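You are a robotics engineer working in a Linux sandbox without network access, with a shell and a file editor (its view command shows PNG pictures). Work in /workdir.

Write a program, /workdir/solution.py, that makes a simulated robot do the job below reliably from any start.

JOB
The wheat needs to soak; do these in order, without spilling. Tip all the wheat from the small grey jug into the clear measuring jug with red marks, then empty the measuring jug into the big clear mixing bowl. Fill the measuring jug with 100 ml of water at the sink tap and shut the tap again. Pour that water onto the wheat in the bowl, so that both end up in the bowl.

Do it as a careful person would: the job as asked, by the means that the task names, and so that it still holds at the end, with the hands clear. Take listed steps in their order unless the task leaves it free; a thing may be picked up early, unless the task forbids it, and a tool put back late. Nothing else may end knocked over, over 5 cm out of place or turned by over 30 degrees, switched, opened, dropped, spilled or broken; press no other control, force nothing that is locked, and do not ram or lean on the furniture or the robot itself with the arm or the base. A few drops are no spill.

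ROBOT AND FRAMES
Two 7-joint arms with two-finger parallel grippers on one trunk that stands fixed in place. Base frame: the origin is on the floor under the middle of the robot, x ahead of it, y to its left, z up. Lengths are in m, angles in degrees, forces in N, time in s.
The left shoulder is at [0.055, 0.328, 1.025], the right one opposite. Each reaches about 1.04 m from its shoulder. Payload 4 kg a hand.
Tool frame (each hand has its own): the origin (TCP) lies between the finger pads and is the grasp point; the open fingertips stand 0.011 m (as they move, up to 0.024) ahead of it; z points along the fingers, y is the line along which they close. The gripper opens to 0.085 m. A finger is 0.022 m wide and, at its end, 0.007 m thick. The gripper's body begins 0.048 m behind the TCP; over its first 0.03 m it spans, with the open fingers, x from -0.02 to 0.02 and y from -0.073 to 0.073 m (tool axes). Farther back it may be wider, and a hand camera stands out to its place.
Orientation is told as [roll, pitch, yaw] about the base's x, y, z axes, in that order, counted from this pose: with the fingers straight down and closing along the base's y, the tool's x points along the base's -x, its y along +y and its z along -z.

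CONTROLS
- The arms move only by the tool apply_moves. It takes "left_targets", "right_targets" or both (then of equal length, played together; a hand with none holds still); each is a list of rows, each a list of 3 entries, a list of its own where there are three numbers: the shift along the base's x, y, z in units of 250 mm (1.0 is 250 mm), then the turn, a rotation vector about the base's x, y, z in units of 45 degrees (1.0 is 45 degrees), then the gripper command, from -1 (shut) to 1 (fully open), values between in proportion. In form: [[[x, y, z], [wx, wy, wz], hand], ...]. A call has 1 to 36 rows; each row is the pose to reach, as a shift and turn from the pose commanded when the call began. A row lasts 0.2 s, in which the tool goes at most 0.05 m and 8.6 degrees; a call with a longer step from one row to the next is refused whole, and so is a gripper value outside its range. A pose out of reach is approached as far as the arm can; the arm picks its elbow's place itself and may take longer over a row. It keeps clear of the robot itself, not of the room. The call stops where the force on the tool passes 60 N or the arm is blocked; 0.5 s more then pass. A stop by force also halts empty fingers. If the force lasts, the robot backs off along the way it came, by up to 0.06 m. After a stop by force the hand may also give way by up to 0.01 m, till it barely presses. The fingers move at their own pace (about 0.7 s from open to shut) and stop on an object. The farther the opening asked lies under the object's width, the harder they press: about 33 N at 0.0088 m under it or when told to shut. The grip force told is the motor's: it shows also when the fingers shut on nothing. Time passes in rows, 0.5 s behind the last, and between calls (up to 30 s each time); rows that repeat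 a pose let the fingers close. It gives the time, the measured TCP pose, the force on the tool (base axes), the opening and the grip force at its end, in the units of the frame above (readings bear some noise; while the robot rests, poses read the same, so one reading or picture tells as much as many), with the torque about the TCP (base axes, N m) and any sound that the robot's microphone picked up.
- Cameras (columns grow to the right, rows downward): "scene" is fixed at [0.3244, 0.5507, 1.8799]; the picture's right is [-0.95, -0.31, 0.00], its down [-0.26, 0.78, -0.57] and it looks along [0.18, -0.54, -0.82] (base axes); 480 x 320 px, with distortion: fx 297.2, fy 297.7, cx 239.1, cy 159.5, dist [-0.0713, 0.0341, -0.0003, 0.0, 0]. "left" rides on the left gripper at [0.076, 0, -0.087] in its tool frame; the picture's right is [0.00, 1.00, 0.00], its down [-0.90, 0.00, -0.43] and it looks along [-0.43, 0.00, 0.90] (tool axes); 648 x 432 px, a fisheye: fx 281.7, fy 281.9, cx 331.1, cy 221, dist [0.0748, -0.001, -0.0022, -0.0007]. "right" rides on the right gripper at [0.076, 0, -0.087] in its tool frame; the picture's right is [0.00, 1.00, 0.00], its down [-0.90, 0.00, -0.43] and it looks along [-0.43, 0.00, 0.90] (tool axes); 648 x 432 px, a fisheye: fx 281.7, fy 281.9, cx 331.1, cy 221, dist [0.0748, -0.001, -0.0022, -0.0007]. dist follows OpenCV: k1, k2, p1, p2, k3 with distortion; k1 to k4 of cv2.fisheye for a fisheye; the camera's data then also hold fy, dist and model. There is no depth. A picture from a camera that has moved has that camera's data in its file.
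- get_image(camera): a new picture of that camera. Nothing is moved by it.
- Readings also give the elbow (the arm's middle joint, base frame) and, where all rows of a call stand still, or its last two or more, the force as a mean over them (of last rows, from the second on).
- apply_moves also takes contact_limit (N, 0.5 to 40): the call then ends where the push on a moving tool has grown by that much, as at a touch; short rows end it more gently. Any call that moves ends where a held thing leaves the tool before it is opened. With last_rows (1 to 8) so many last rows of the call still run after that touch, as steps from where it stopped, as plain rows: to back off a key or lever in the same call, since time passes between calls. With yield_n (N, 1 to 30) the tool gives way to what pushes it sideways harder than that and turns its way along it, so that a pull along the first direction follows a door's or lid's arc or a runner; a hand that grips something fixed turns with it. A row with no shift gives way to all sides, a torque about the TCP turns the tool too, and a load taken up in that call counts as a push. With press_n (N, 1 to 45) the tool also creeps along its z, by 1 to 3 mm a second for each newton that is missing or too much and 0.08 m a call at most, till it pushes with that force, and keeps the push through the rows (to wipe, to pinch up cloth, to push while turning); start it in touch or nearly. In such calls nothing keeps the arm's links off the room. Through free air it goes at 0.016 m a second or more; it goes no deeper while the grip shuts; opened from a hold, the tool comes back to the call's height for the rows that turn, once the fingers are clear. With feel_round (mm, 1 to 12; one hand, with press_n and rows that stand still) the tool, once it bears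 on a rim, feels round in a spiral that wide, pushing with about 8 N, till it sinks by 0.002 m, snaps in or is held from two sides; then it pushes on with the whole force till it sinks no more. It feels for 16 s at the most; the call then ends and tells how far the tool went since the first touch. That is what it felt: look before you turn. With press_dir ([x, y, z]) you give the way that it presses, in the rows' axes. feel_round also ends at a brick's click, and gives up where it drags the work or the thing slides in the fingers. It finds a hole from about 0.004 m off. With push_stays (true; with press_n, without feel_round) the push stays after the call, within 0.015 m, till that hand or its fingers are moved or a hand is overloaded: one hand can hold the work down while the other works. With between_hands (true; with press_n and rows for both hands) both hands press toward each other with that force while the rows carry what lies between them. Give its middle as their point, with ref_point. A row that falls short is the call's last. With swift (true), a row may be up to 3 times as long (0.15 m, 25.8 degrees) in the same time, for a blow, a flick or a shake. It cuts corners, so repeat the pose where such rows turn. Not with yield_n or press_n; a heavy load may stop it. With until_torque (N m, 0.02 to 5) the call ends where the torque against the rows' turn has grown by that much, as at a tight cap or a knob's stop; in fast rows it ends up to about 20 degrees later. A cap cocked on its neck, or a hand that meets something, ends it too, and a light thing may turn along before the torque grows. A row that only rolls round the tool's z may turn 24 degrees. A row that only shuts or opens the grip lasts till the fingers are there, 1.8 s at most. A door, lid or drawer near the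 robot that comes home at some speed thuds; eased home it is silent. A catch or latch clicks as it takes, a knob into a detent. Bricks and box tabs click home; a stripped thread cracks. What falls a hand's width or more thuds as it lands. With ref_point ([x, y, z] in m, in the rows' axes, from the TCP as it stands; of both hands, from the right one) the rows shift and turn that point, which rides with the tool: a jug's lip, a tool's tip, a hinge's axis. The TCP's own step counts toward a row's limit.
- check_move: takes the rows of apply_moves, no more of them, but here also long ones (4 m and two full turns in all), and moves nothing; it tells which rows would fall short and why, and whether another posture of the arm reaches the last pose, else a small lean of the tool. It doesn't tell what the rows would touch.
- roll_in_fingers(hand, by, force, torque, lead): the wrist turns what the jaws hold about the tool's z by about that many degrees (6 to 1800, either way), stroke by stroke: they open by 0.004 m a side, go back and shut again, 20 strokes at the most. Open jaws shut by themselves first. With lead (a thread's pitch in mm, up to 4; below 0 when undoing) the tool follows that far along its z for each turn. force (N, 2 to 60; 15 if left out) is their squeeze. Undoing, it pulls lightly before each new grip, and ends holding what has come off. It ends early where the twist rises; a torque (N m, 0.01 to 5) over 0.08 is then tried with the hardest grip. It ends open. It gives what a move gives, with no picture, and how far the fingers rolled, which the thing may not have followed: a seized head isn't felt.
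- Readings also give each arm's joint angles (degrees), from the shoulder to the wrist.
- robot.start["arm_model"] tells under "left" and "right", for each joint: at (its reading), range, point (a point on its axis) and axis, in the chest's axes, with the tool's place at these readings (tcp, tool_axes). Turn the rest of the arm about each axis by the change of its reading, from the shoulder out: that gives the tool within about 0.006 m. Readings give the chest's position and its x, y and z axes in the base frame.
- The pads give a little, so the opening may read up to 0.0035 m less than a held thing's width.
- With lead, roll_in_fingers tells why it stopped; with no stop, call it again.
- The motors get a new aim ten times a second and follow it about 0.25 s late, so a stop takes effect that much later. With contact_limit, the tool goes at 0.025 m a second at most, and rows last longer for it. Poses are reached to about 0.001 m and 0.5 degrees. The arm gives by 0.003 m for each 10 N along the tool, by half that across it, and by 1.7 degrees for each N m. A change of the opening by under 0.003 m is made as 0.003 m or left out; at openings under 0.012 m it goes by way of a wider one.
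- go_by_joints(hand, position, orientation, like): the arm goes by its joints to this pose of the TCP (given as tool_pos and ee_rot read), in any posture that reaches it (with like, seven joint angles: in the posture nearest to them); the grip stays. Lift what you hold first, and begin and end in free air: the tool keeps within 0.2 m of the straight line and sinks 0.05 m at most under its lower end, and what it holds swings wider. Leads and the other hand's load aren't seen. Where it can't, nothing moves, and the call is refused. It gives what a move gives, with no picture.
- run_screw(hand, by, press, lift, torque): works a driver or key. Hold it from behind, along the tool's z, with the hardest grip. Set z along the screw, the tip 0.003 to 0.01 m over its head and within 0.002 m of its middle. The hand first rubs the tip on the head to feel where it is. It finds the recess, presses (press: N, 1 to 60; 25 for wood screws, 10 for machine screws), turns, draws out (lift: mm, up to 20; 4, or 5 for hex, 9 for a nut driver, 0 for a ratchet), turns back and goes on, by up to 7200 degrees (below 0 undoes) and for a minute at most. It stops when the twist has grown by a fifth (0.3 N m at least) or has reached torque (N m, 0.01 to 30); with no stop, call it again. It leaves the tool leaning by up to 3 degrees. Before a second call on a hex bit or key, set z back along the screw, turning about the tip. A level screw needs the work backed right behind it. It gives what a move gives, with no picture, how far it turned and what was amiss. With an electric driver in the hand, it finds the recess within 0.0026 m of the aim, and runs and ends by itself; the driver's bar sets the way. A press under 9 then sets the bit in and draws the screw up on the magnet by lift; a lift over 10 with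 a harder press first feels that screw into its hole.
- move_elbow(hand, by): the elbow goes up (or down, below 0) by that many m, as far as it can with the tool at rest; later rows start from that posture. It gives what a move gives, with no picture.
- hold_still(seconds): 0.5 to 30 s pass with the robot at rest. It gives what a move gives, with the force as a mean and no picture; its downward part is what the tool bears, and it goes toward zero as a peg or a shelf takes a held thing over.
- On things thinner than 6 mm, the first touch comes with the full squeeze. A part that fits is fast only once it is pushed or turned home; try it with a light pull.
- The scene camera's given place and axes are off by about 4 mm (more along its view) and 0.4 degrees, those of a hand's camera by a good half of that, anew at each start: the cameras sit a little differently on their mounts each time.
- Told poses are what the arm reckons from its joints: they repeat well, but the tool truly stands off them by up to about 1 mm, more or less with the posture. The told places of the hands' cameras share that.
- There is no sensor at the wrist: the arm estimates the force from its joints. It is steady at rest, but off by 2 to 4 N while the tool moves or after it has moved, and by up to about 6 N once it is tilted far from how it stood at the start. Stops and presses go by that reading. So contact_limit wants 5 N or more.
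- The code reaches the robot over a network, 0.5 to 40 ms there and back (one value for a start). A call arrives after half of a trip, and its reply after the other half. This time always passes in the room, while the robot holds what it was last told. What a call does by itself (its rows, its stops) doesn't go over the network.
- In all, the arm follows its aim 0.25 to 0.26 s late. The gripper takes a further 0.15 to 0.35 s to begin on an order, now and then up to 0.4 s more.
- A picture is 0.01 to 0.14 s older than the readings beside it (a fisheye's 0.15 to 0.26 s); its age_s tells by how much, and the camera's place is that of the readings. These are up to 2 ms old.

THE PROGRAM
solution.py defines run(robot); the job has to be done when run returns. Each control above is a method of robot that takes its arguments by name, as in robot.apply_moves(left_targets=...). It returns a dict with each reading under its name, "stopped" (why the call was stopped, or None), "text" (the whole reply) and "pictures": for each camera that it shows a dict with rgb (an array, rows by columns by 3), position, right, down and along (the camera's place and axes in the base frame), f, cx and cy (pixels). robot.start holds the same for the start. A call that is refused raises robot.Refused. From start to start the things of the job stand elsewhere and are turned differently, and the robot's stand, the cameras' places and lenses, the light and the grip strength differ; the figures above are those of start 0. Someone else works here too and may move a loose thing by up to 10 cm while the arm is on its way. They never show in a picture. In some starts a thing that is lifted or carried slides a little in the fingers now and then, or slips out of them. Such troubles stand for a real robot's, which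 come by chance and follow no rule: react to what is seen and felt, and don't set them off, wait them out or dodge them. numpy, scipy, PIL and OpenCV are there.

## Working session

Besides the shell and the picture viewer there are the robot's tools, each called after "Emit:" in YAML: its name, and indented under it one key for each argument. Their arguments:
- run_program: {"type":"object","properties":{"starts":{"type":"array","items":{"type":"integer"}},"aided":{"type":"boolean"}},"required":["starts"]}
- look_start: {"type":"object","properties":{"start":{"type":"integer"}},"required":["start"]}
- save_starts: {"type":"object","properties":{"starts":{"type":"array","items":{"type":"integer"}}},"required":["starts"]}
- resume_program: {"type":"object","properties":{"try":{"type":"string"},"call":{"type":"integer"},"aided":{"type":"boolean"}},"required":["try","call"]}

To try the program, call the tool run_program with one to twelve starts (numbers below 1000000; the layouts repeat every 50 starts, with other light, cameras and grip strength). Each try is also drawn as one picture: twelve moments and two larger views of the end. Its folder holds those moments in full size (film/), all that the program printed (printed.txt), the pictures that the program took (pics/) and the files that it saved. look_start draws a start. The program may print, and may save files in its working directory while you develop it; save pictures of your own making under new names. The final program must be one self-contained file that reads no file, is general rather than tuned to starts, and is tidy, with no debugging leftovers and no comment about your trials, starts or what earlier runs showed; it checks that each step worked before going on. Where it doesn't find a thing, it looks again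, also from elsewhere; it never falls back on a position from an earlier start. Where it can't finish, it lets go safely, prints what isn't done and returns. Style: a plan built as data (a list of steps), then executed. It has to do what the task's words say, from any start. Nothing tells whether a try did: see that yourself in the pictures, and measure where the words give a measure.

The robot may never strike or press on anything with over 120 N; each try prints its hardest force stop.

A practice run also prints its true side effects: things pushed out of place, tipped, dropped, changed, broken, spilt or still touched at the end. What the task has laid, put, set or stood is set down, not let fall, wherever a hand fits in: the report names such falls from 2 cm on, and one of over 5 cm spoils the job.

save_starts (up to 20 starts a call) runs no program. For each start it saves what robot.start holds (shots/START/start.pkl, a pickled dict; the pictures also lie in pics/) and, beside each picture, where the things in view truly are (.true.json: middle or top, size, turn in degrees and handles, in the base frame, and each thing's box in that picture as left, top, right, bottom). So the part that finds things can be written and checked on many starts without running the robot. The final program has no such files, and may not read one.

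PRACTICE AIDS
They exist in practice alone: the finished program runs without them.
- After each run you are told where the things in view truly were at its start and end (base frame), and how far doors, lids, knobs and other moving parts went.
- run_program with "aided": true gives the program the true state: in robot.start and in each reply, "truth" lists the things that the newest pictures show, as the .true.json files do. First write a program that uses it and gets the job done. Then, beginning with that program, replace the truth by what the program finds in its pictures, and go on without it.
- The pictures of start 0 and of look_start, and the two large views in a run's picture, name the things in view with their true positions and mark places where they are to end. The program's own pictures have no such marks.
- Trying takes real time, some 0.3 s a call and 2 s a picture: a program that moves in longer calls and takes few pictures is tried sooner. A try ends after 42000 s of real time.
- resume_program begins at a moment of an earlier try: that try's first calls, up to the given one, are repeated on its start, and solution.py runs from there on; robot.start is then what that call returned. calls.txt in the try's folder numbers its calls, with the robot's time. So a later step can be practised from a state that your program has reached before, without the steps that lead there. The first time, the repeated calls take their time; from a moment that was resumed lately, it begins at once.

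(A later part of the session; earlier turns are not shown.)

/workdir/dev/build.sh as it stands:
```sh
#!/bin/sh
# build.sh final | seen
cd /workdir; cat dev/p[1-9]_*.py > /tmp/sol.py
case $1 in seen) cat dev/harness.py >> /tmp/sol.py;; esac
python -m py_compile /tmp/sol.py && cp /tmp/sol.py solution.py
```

```bash
cd /workdir && head -c 29000 dev/p6_job.py
```

```text
# ---------------------------------------------------------------- the job

WATER_ML = 100.0
TAP_SHUT, TAP_OPEN = -2.5, 8.0       # degrees of the hand about the lever's pivot; shut is pressed lightly on its stop
TAP_PLAY, TAP_FLOW = 0.0021, 1560.0  # the lever's end rises so far before water comes; ml a second for each m beyond
HOVER = 0.19  # height over the counter at which the fingers clear both jugs
LOOKOUTS = {  # kitchen frame: where the hands look down on the counter from
    'left': [(-0.06, 0.24, 1.27)],
    'right': [(-0.06, -0.28, 1.27), (-0.02, -0.12, 1.25), (-0.02, -0.40, 1.25), (-0.10, -0.20, 1.22)]}


def approach(hook):
    """The poses by which the fingers come to a jug's handle."""
    return [shifted(backed(hook, 0.08), 0.06 * Z), backed(hook, 0.055), hook]


class Gauge:
    """The flow into the jug in a hand, from the growth of its weight while both arms rest."""

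    def __init__(self, arm):
        self.arm, self.times, self.grams = arm, [], []

    def read(self, count=1):
        for _ in range(count):
            self.arm.take_reply(self.arm.robot.hold_still(seconds=0.5), self.arm.aim)
            self.times.append(self.arm.readings['t'])
            self.grams.append(-self.arm.read('mean force')[2] / 0.00981)

    @property
    def flows(self):
        """Millilitres a second, from each reading to the next. The force reading jumps now and then and spoils one."""
        return np.diff(self.grams) / np.diff(self.times)


class Cook:
    """What is known of the kitchen, and the things that can be done in it."""

    def __init__(self, robot):
        self.robot, self.readings = robot, dict(robot.start)
        self.arms = {side: Arm(robot, side, self.readings) for side in ('right', 'left')}
        self.right, self.left = self.arms.values()
        self.corner = self.bowl = None
        self.floor = None    # how brown the bowl's floor looked last
        self.stands = {}     # poses of the jugs that stand on the counter
        self.unsure = set()  # those of them that have to be searched for
        self.sure = set()    # and those that a second search has found at the same place
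        self.water = 0.0     # millilitres in the measuring jug

    def kitchen(self, point):
        return np.add(point, [*self.corner, 0])

    def station(self, jug):
        return standing(*(self.corner + jug.station[:2]), jug.station[2])

    def obstacles(self, arm, without=None):
        other = self.left if arm is self.right else self.right
        centres, radii = other.chain.balls(other.joints[None], other.load)
        balls = [np.column_stack([centres[0], radii])]
        balls += [jug.balls(at) for jug, at in self.stands.items() if jug is not without]
        bowl = self.corner + BOWL_PLACE if self.bowl is None else self.bowl
        return Obstacles(self.corner, [(*bowl, BOWL_RADIUS, COUNTER, BOWL_RIM)], np.vstack(balls))

    def go(self, arm, poses):
        """Bring a hand to the one of some poses that suits its arm best."""
        arm.begin([[T, T] for T in poses], self.obstacles(arm))

    def withdraw(self, arm, lookout=0):
        """Bring a free hand to a place high over the counter's front."""
        spot = self.kitchen(LOOKOUTS[arm.side][lookout])
        if np.linalg.norm(arm.aim[:3, 3] - spot) > 0.015:
            self.go(arm, [pose(spot, pointing(heading, 50)) for heading in (0, -10, 10)])

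    # ------------------------------------------------------------ looking

    def search(self, name, find):
        """What the free hands' cameras show of a thing, from as many lookouts as it takes."""
        views = []
        if not self.left.jug:
            self.withdraw(self.left)
            views.append(self.left.look())
        for lookout in range(len(LOOKOUTS['right'])):
            try:
                self.withdraw(self.right, lookout)
            except NoWay:
                continue
            views.append(self.right.look())
            found = find(views)
            if found is not None:
                return found
        raise Trouble(f'the {name} is not to be seen in its place on the counter')

    def find_sink(self):
        views, corner = [], None
        for height in (1.21, 1.27, 1.33):
            views += [arm.look() for arm in self.arms.values()]
            corner = find_corner(views, (0.5, -0.04), 0.25)
            for arm in self.arms.values():
                arm.follow(shifted(arm.aim, (height - arm.aim[2, 3]) * Z))
            if corner is not None:
                self.corner = corner
                self.withdraw(self.right)
                self.corner = self.search('sink', lambda views: find_corner(views, corner, 0.04))
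                return
        raise Trouble('the sink is not to be seen')

    def see_bowl(self):
        near = self.corner + BOWL_PLACE if self.bowl is None else self.bowl
        self.bowl = self.search('bowl', lambda views: find_bowl(views, near))

    def bowl_floor(self):
        return brownness(self.right.look(), np.append(self.bowl, BOWL_FLOOR), 0.055)

    def locate(self, jug):
        self.unsure.add(jug)
        self.sure.discard(jug)
        found = self.search(jug.name, lambda views: find_jug(jug, views, self.corner))
        if jug in self.stands and gap(found, self.stands[jug])[0] < 0.008:
            self.sure.add(jug)
        self.stands[jug] = found
        self.unsure.discard(jug)

    def confirm(self, arm, jug):
        """Whether a hand's camera shows a jug standing about where it should."""
        found = confirm_jug(jug, arm.look(), self.stands[jug])
        if found is not None:
            self.stands[jug] = found
        return found is not None

    def find_things(self):
        self.see_bowl()
        self.floor = self.bowl_floor()
        for jug in (MEASURING, GREY):
            self.locate(jug)

    # ------------------------------------------------------------ taking and putting down

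    def close_in(self, arm, jug, stages):
        """Go by poses in a jug's frame to the last of them, looking on the way; tells whether that went well."""
        for stage in stages[:-1]:
            arm.follow(self.stands[jug] @ stage, step=0.02)
            if not self.confirm(arm, jug) and jug not in self.sure:
                return False
        arm.follow(self.stands[jug] @ stages[-2])
        return arm.feel(self.stands[jug] @ stages[-1])

    def grip(self, arm, jug, stages, widths):
        """Close in on a jug and grip it. Where that fails, back out and search for it anew."""
        opening = arm.opening
        try:
            if self.close_in(arm, jug, stages):
                arm.set_opening(0.0)
                if widths[0] < arm.width < widths[1]:
                    arm.jug, arm.hold, arm.gripped = jug, stages[-1], arm.width
                    del self.stands[jug]
                    self.sure.discard(jug)
                    return True
        finally:
            if not arm.jug:
                arm.set_opening(opening)
                arm.retrace([self.stands[jug] @ stage for stage in stages])
        self.locate(jug)
        return False

    def let_go(self, arm, opening):
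        at = arm.carried
        self.stands[arm.jug], arm.jug = standing(*at[:2, 3], yaw_of(at)), None
        arm.set_opening(opening)

    def lower(self, arm):
        """Lower the held jug till the counter bears it."""
        down = shifted(arm.aim, (COUNTER - arm.carried[2, 3]) * Z)
        if arm.aim[2, 3] > down[2, 3] + 0.03:
            arm.follow(shifted(down, 0.025 * Z), step=0.02)
        arm.feel(shifted(down, -0.015 * Z), step=0.0025)

    def lift(self, arm, foot):
        """Raise the held jug till its foot is at a height."""
        if foot > arm.carried[2, 3] + 0.002:
            arm.follow(shifted(arm.aim, (foot - arm.carried[2, 3]) * Z), step=0.02)

    def room(self, arm, jug, poses):
        """For some poses of a jug: how clear of all else it stands there, and of the counter's edges."""
        balls = np.array([jug.balls(shifted(T, 0.015 * Z)) for T in poses])
        free = (self.obstacles(arm, jug).distance(balls[..., :3]) - balls[..., 3]).min(1)
        x, y = (np.array(poses)[:, :2, 3] - self.corner).T
        return np.min([free, x + 0.06, y + 0.45, 0.02 - y], axis=0)

    def slides(self, jug, goal):
        """Clear ways over the counter from where a jug stands to a pose: the short way round, and maybe the long one."""
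        start, share = self.stands[jug], np.linspace(0, 1, 13)
        early, late = np.minimum(2 * share, 1), np.maximum(2 * share - 1, 0)
        least = min(0.01, self.room(self.right, jug, [start])[0] - 0.001)
        by, ways = wrap(yaw_of(goal) - yaw_of(start)), []
        for turn in [by] + [by - 360 * np.sign(by)] * int(abs(by) > 110):
            for bulge, (moved, turned_by) in product((0, 0.05, -0.05, 0.1, -0.1), ((share, share), (early, late), (late, early))):
                spots = start[:2, 3] + np.outer(moved, goal[:2, 3] - start[:2, 3]) + np.outer(np.sin(np.pi * moved), (bulge, 0))
                way = [standing(*spot, yaw_of(start) + turn * t) for spot, t in zip(spots, turned_by)]
                if self.room(self.right, jug, way).min() > least:
                    ways.append(way)
                    break
        return ways

    def shift(self, jug, goal):
        """Take a jug from above with the right hand and stand it at another pose."""
        arm, start, ways = self.right, self.stands[jug], self.slides(jug, goal)
        plans = [([backed(hold, (hold[2, 3] - z) / hold[2, 2]) for z in (HOVER, jug.height + 0.03)] + [hold],
                  [shifted(T @ hold, 0.015 * Z) for T in way]) for hold in jug.from_above for way in ways]
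        paths = [[start @ stage for stage in stages] + way + [goal @ stages[0]] for stages, way in plans]
        arm.set_opening(jug.opening)
        stages, way = plans[arm.begin(paths, self.obstacles(arm), self.obstacles(arm, jug))]
        if not self.grip(arm, jug, stages, jug.widths):
            return
        try:
            arm.follow(shifted(arm.aim, 0.015 * Z), step=0.01)
            arm.follow(*way[1:], step=0.02)
        finally:
            if arm.jug:
                self.lower(arm)
                self.let_go(arm, jug.opening)
                arm.follow(*[self.stands[jug] @ stage for stage in stages[1::-1]], step=0.02)
        if not self.confirm(arm, jug):
            self.locate(jug)

    def moves(self, astray):
        """Where to stand which jug next: at its station, else turned half the way, else the other one aside."""
        for jug in astray:
            yield jug, self.station(jug)
        for jug in astray:
            at, goal = self.stands[jug], self.station(jug)
            if gap(at, goal)[1] > 40:
                half = between(at, goal, 0.5)
                yield from ((jug, pose(T[:3, 3], half[:3, :3])) for T in (goal, half, at))
        for (jug, at), (_, other) in permutations(self.stands.items(), 2):
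            away = unit(at[:3, 3] - other[:3, 3])
            yield from ((jug, shifted(at, 0.09 * spin(Z, turn) @ away)) for turn in (0, 45, -45, 90, -90))

    def arrange(self):
        """Stand the free jugs at their stations, where their handles can be taken."""
        for _ in range(10):
            offs = {jug: gap(at, self.station(jug)) for jug, at in self.stands.items()}
            astray = [jug for jug, (distance, turn) in offs.items() if distance > 0.02 or turn > 14]
            if not astray:
                return
            if not self.left.jug:
                self.withdraw(self.left)
            first_way(lambda move: self.shift(*move), self.moves(astray), f'there is no way to turn the {astray[0].name}')
        raise Trouble('the jugs do not stay where they are put')

    def take(self, jug):
        """Take a jug by its handle, with the hand that pours with it."""
        arm = self.arms[jug.hand]
        for height in HOOK_HEIGHTS:
            if arm.jug:
                return
            self.arrange()
            if arm is self.left:
                self.withdraw(self.right)
            stages = approach(shifted(jug.hook, height * Z))
            path = [self.stands[jug] @ stage for stage in stages + [shifted(jug.hook, 0.19 * Z)]]
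            arm.set_opening(jug.fork)
            arm.begin([path + [T @ jug.hook for T in self.pours(jug, 140)[0]]], self.obstacles(arm), self.obstacles(arm, jug))
            if self.grip(arm, jug, stages, HOOK_WIDTHS):
                arm.see_hold()
                distance, turn = gap(arm.hold, stages[-1])
                if distance > 0.014 or turn > 12:
                    self.unhook(arm)
        if not arm.jug:
            raise Trouble(f'the {arm.side} hand does not get hold of the {jug.name}')

    def carry(self, arm, paths, point):
        """Bring the held jug to the head of one of some paths for it, above all a point of it; gives the hand's path."""
        def set_out(hold):
            ways = [[T @ hold for T in path] for path in paths]
            return ways[arm.begin(ways, self.obstacles(arm))]

        for _ in range(3):
            way = first_way(set_out, arm.holds(np.array(point)), f'there is no clear way to carry the {arm.jug.name}')
            if not arm.see_hold():
                break
        return way

    def unhook(self, arm):
        """Take the fingers out of a standing jug's handle, and see that it stays behind.

        They go out low, because a finger that rubs on the handle's upper arm takes the jug along.
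        """
        jug, middle = arm.jug, COUNTER + arm.jug.hook[2, 3]
        hooks = [shifted(arm.aim, (middle + height - arm.aim[2, 3]) * Z) for height in UNHOOK_HEIGHTS]
        self.let_go(arm, jug.fork)
        for above, before, hook in map(approach, hooks):
            arm.follow(hook, step=0.008)
            arm.follow(before, step=0.008)
            found = confirm_jug(jug, arm.look(), self.stands[jug], 0.048, 45)
            free = found is not None and gap(found @ jug.hook, arm.at)[0] > 0.03
            if free:
                self.stands[jug] = found
                break
        arm.follow(above, step=0.02)
        if not free:
            self.locate(jug)

    def put_back(self, jug):
        """Stand a jug that is held by its handle at its station, or else near that."""
        arm = self.arms[jug.hand]
        if abs(arm.carried[2, 3] - COUNTER) > 0.02:
            self.lift(arm, COUNTER + 0.17)
            spots = [shifted(self.station(jug), aside * Y) for aside in (0, 0.05, -0.05, 0.1, -0.1)]
            hooks = [at @ jug.hook for at, room in zip(spots, self.room(arm, jug, spots)) if room > 0.01]
            first_way(lambda hook: arm.begin([[shifted(hook, 0.17 * Z)] + approach(hook)[::-1]], self.obstacles(arm)),
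                      hooks, f'there is no room for the {jug.name}')
            arm.see_hold()
            self.lower(arm)
        self.unhook(arm)

    def tidy(self):
        """Put down what the hands hold, take them away, and search for what has slipped from them."""
        if self.corner is None:
            return
        for arm in self.arms.values():
            if arm.jug:
                self.put_back(arm.jug)
            if arm.lost:
                (jug, at), arm.lost = arm.lost, None
                self.stands[jug] = standing(*at[:2, 3], yaw_of(at))
                self.unsure.add(jug)
                arm.set_opening(jug.fork)
                arm.follow(*approach(arm.aim)[1::-1], step=0.015)
        for arm in self.arms.values():
            self.withdraw(arm)
        for jug in list(self.unsure):
            self.locate(jug)

    # ------------------------------------------------------------ pouring

    def mouth(self, jug):
        """Middle and radius of the rim that a jug is emptied into."""
        if jug is MEASURING:
            return np.append(self.bowl, BOWL_RIM), BOWL_RADIUS
        return place(self.left.carried, MEASURING.height * Z), MEASURING.radius

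    def pours(self, jug, most):
        """A jug's paths for tipping by so many degrees."""
        return [pouring(jug, *self.mouth(jug), heading, np.linspace(0, most, 16)) for heading in jug.headings]

    def pour(self, jug, most):
        """Tip a jug, let it run empty and right it again."""
        arm = self.arms[jug.hand]
        self.lift(arm, self.mouth(jug)[0][2] + 0.03)
        for _ in range(3):
            aimed_at = self.mouth(jug)[0]
            path = self.carry(arm, self.pours(jug, most), (-jug.lip, 0, jug.height))
            if jug is MEASURING:
                self.see_bowl()
            if np.linalg.norm(self.mouth(jug)[0] - aimed_at) < 0.015:
                break
        steep = round(60 / most * len(path))
        try:
            arm.follow(*path[:steep])
            arm.follow(*path[steep:], angle=2.5, rows=5)
            arm.play([path[-1]] * 4)
        finally:
            if arm.jug:
                arm.retrace(path)

    def tip_wheat(self):
        self.pour(GREY, 150)
        self.put_back(GREY)

    def grey_is_empty(self):
        at = self.stands[GREY]
        self.go(self.right, [pose(place(at, HOVER * Z) - 0.04 * bearing(heading), pointing(heading, 65)) for heading in (0, 30, -30)])
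        floor = brownness(self.right.look(), place(at, 0.006 * Z), 0.02)
        self.withdraw(self.right)
        if np.mean(floor > 0.35) > 0.2:
            raise Trouble('wheat is left in the grey jug')

    def look_into_bowl(self):
        spot = np.append(self.bowl + (-0.19, -0.08), BOWL_RIM + 0.01)
        self.go(self.right, [pose(spot, pointing(heading, 45)) for heading in (20, 35)])
        floor = self.bowl_floor()
        self.withdraw(self.right)
        return floor

    def wheat_is_in_bowl(self):
        floor = self.look_into_bowl()
        if np.percentile(floor, 90) < np.percentile(self.floor, 90) + 0.1:
            raise Trouble('no wheat is to be seen in the bowl')
        self.floor = floor

    def water_is_in_bowl(self):
        if np.abs(self.look_into_bowl() - self.floor).mean() < 0.03:
            raise Trouble('no water is to be seen on the wheat')

    # ------------------------------------------------------------ the tap

    def draw_water(self):
        """Hold the measuring jug under the spout while the right hand works the tap."""
        spots = [OUTLET * (1, 1, 0) + offset for offset in ((-0.13, 0.033, 1.0), (-0.13, 0.033, 0.85), (-0.005, 0.005, 0.85))]
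        self.lift(self.left, COUNTER + 0.17)
        path = self.carry(self.left, [[pose(self.kitchen(spot), spin(Z, yaw)) for spot in spots] for yaw in (65, 72, 80)],
                          MEASURING.height * Z)
        try:
            self.left.follow(path[1], step=0.02)
            self.left.follow(path[2], step=0.015)
            self.work_tap(self.right)
        finally:
            self.left.retrace(path)

    def lever(self, pinch, degrees):
        return turned(pinch, self.kitchen(LEVER_PIVOT), Y, degrees)

    def turn_lever(self, arm, pinch, degrees, wait=0):
        """Turn the pinched lever briskly, after so many rows."""
        goal = self.lever(pinch, degrees)
        arm.play([arm.aim] * wait + resample([arm.aim, goal], 0.04, 8) + [goal])

    def work_tap(self, arm):
        """Pinch the tap's lever, let the water run, shut it, and see that it is shut."""
        pinches = [backed(pose(self.kitchen(LEVER_END), pointing(heading, 0, 90)), 0.002) for heading in (15, 22)]
        paths = [[backed(self.lever(T, TAP_SHUT), 0.10), self.lever(T, TAP_SHUT)] for T in pinches]
        arm.set_opening(0.03)
        index = arm.begin(paths, self.obstacles(arm))
        try:
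            if not arm.feel(paths[index][1]):
                raise Trouble("the fingers do not get round the tap's lever")
            arm.set_opening(0.0)
            if not 0.006 < arm.width < 0.013:
                raise Trouble("the fingers did not get hold of the tap's lever")
            shut = arm.at[2, 3]
            try:
                if self.water < WATER_ML - 3:
                    self.run_tap(arm, pinches[index], shut)
            finally:
                self.shut_tap(arm, pinches[index], shut)
            gauge = Gauge(self.left)
            gauge.read(5)
            if gauge.flows.min() > 1.5:
                raise Trouble('the tap still runs')
        finally:
            arm.set_opening(0.03)
            arm.retrace(paths[index])
            self.withdraw(arm)

    def run_tap(self, arm, pinch, shut):
        """Raise the lever, and lower it when flow and time make up the measure; the jug has to grow heavier by that."""
        gauge, before, counted = Gauge(self.left), self.water, self.readings['t']
        self.turn_lever(arm, pinch, TAP_OPEN)
        while True:
            flow = TAP_FLOW * (arm.at[2, 3] - shut - TAP_PLAY)
            if flow < 3:
                raise Trouble("the tap's lever does not rise")
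            self.water, counted = self.water + flow * (self.readings['t'] - counted), self.readings['t']
            rows = max(0, round((WATER_ML - self.water) / flow / ROW_TIME))
            if rows < 6:
                break
            gauge.read()
        self.water += flow * rows * ROW_TIME
        self.turn_lever(arm, pinch, TAP_SHUT, rows)
        if len(gauge.times) > 3 and gauge.flows.max() < 0.35 * flow:
            self.water = before
            raise Trouble('no water runs into the jug')

    def shut_tap(self, arm, pinch, height):
        """Press the lever down till it is as low as it was, and open the fingers."""
        for further in (0.5, 2, 4):
            self.turn_lever(arm, pinch, TAP_SHUT - further)
            if arm.at[2, 3] < height + 0.0004:
                break
        self.turn_lever(arm, pinch, TAP_SHUT)
        arm.set_opening(0.03)

    # ------------------------------------------------------------ steps

    def carry_out(self, step):
        """Do a step and check it, trying afresh after trouble; tells whether it is done."""
        for attempt in range(3):
            try:
                if attempt:
                    self.tidy()
                for jug in step.holding:
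                    self.take(jug)
                step.action(self, *step.arguments)
                if step.check:
                    step.check(self)
                return True
            except (Trouble, self.robot.Refused) as trouble:
                print(f'trouble ({step.what}): {trouble}')
        return False


@dataclass(frozen=True)
class Step:
    what: str
    action: Callable
    arguments: tuple = ()
    holding: tuple = ()     # the jugs that have to be in the hands for it
    check: Callable = None  # where the action does not check itself


CLEAR_UP = Step('put the jugs down and take the hands away', Cook.tidy)
PLAN = [
    Step('find the sink', Cook.find_sink),
    Step('find the bowl and the jugs', Cook.find_things),
    Step('stand the jugs ready', Cook.arrange),
    Step('tip the wheat into the measuring jug', Cook.tip_wheat, (), (MEASURING, GREY), Cook.grey_is_empty),
    Step('empty the measuring jug into the bowl', Cook.pour, (MEASURING, 140), (MEASURING,), Cook.wheat_is_in_bowl),
    Step('draw the water and shut the tap', Cook.draw_water, (), (MEASURING,)),
    Step('pour the water onto the wheat', Cook.pour, (MEASURING, 125), (MEASURING,), Cook.water_is_in_bowl),
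    CLEAR_UP,
]


def run(robot):
    cook = Cook(robot)
    for index, step in enumerate(PLAN):
        if not cook.carry_out(step):
            cleared = cook.carry_out(CLEAR_UP)
            print('not done:', '; '.join(rest.what for rest in PLAN[index:] if not (cleared and rest is CLEAR_UP)))
            return
        print('done:', step.what)
```

```bash
cd /workdir && sed -i '252s/> 0.44/> 0.47/' dev/p5_vision.py && sed -n 252p dev/p5_vision.py && dev/build.sh final && wc solution.py && grep -n "pickle\|open(\|truth\|time\b" solution.py | head; tail -15 solution.py; df -h /workdir | tail -1; ls runs | tail -5
```

```text
    return np.linalg.inv(found) @ tool if likeness(jug, view, found) > 0.47 else None
 1274  7448 61088 solution.py
286:        self.seen = readings['t'], View(picture, self.at, OPEN, self.mount)  # the camera's last view, with its time
1199:        """Raise the lever, and lower it when flow and time make up the measure; the jug has to grow heavier by that."""
    Step('empty the measuring jug into the bowl', Cook.pour, (MEASURING, 140), (MEASURING,), Cook.wheat_is_in_bowl),
    Step('draw the water and shut the tap', Cook.draw_water, (), (MEASURING,)),
    Step('pour the water onto the wheat', Cook.pour, (MEASURING, 125), (MEASURING,), Cook.water_is_in_bowl),
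    CLEAR_UP,
]


def run(robot):
    cook = Cook(robot)
    for index, step in enumerate(PLAN):
        if not cook.carry_out(step):
            cleared = cook.carry_out(CLEAR_UP)
            print('not done:', '; '.join(rest.what for rest in PLAN[index:] if not (cleared and rest is CLEAR_UP)))
            return
        print('done:', step.what)
/dev/vda        252G  3.6G   78G   5% /
023_start138
023_start139
023_start140
023_start141
023_start142
```

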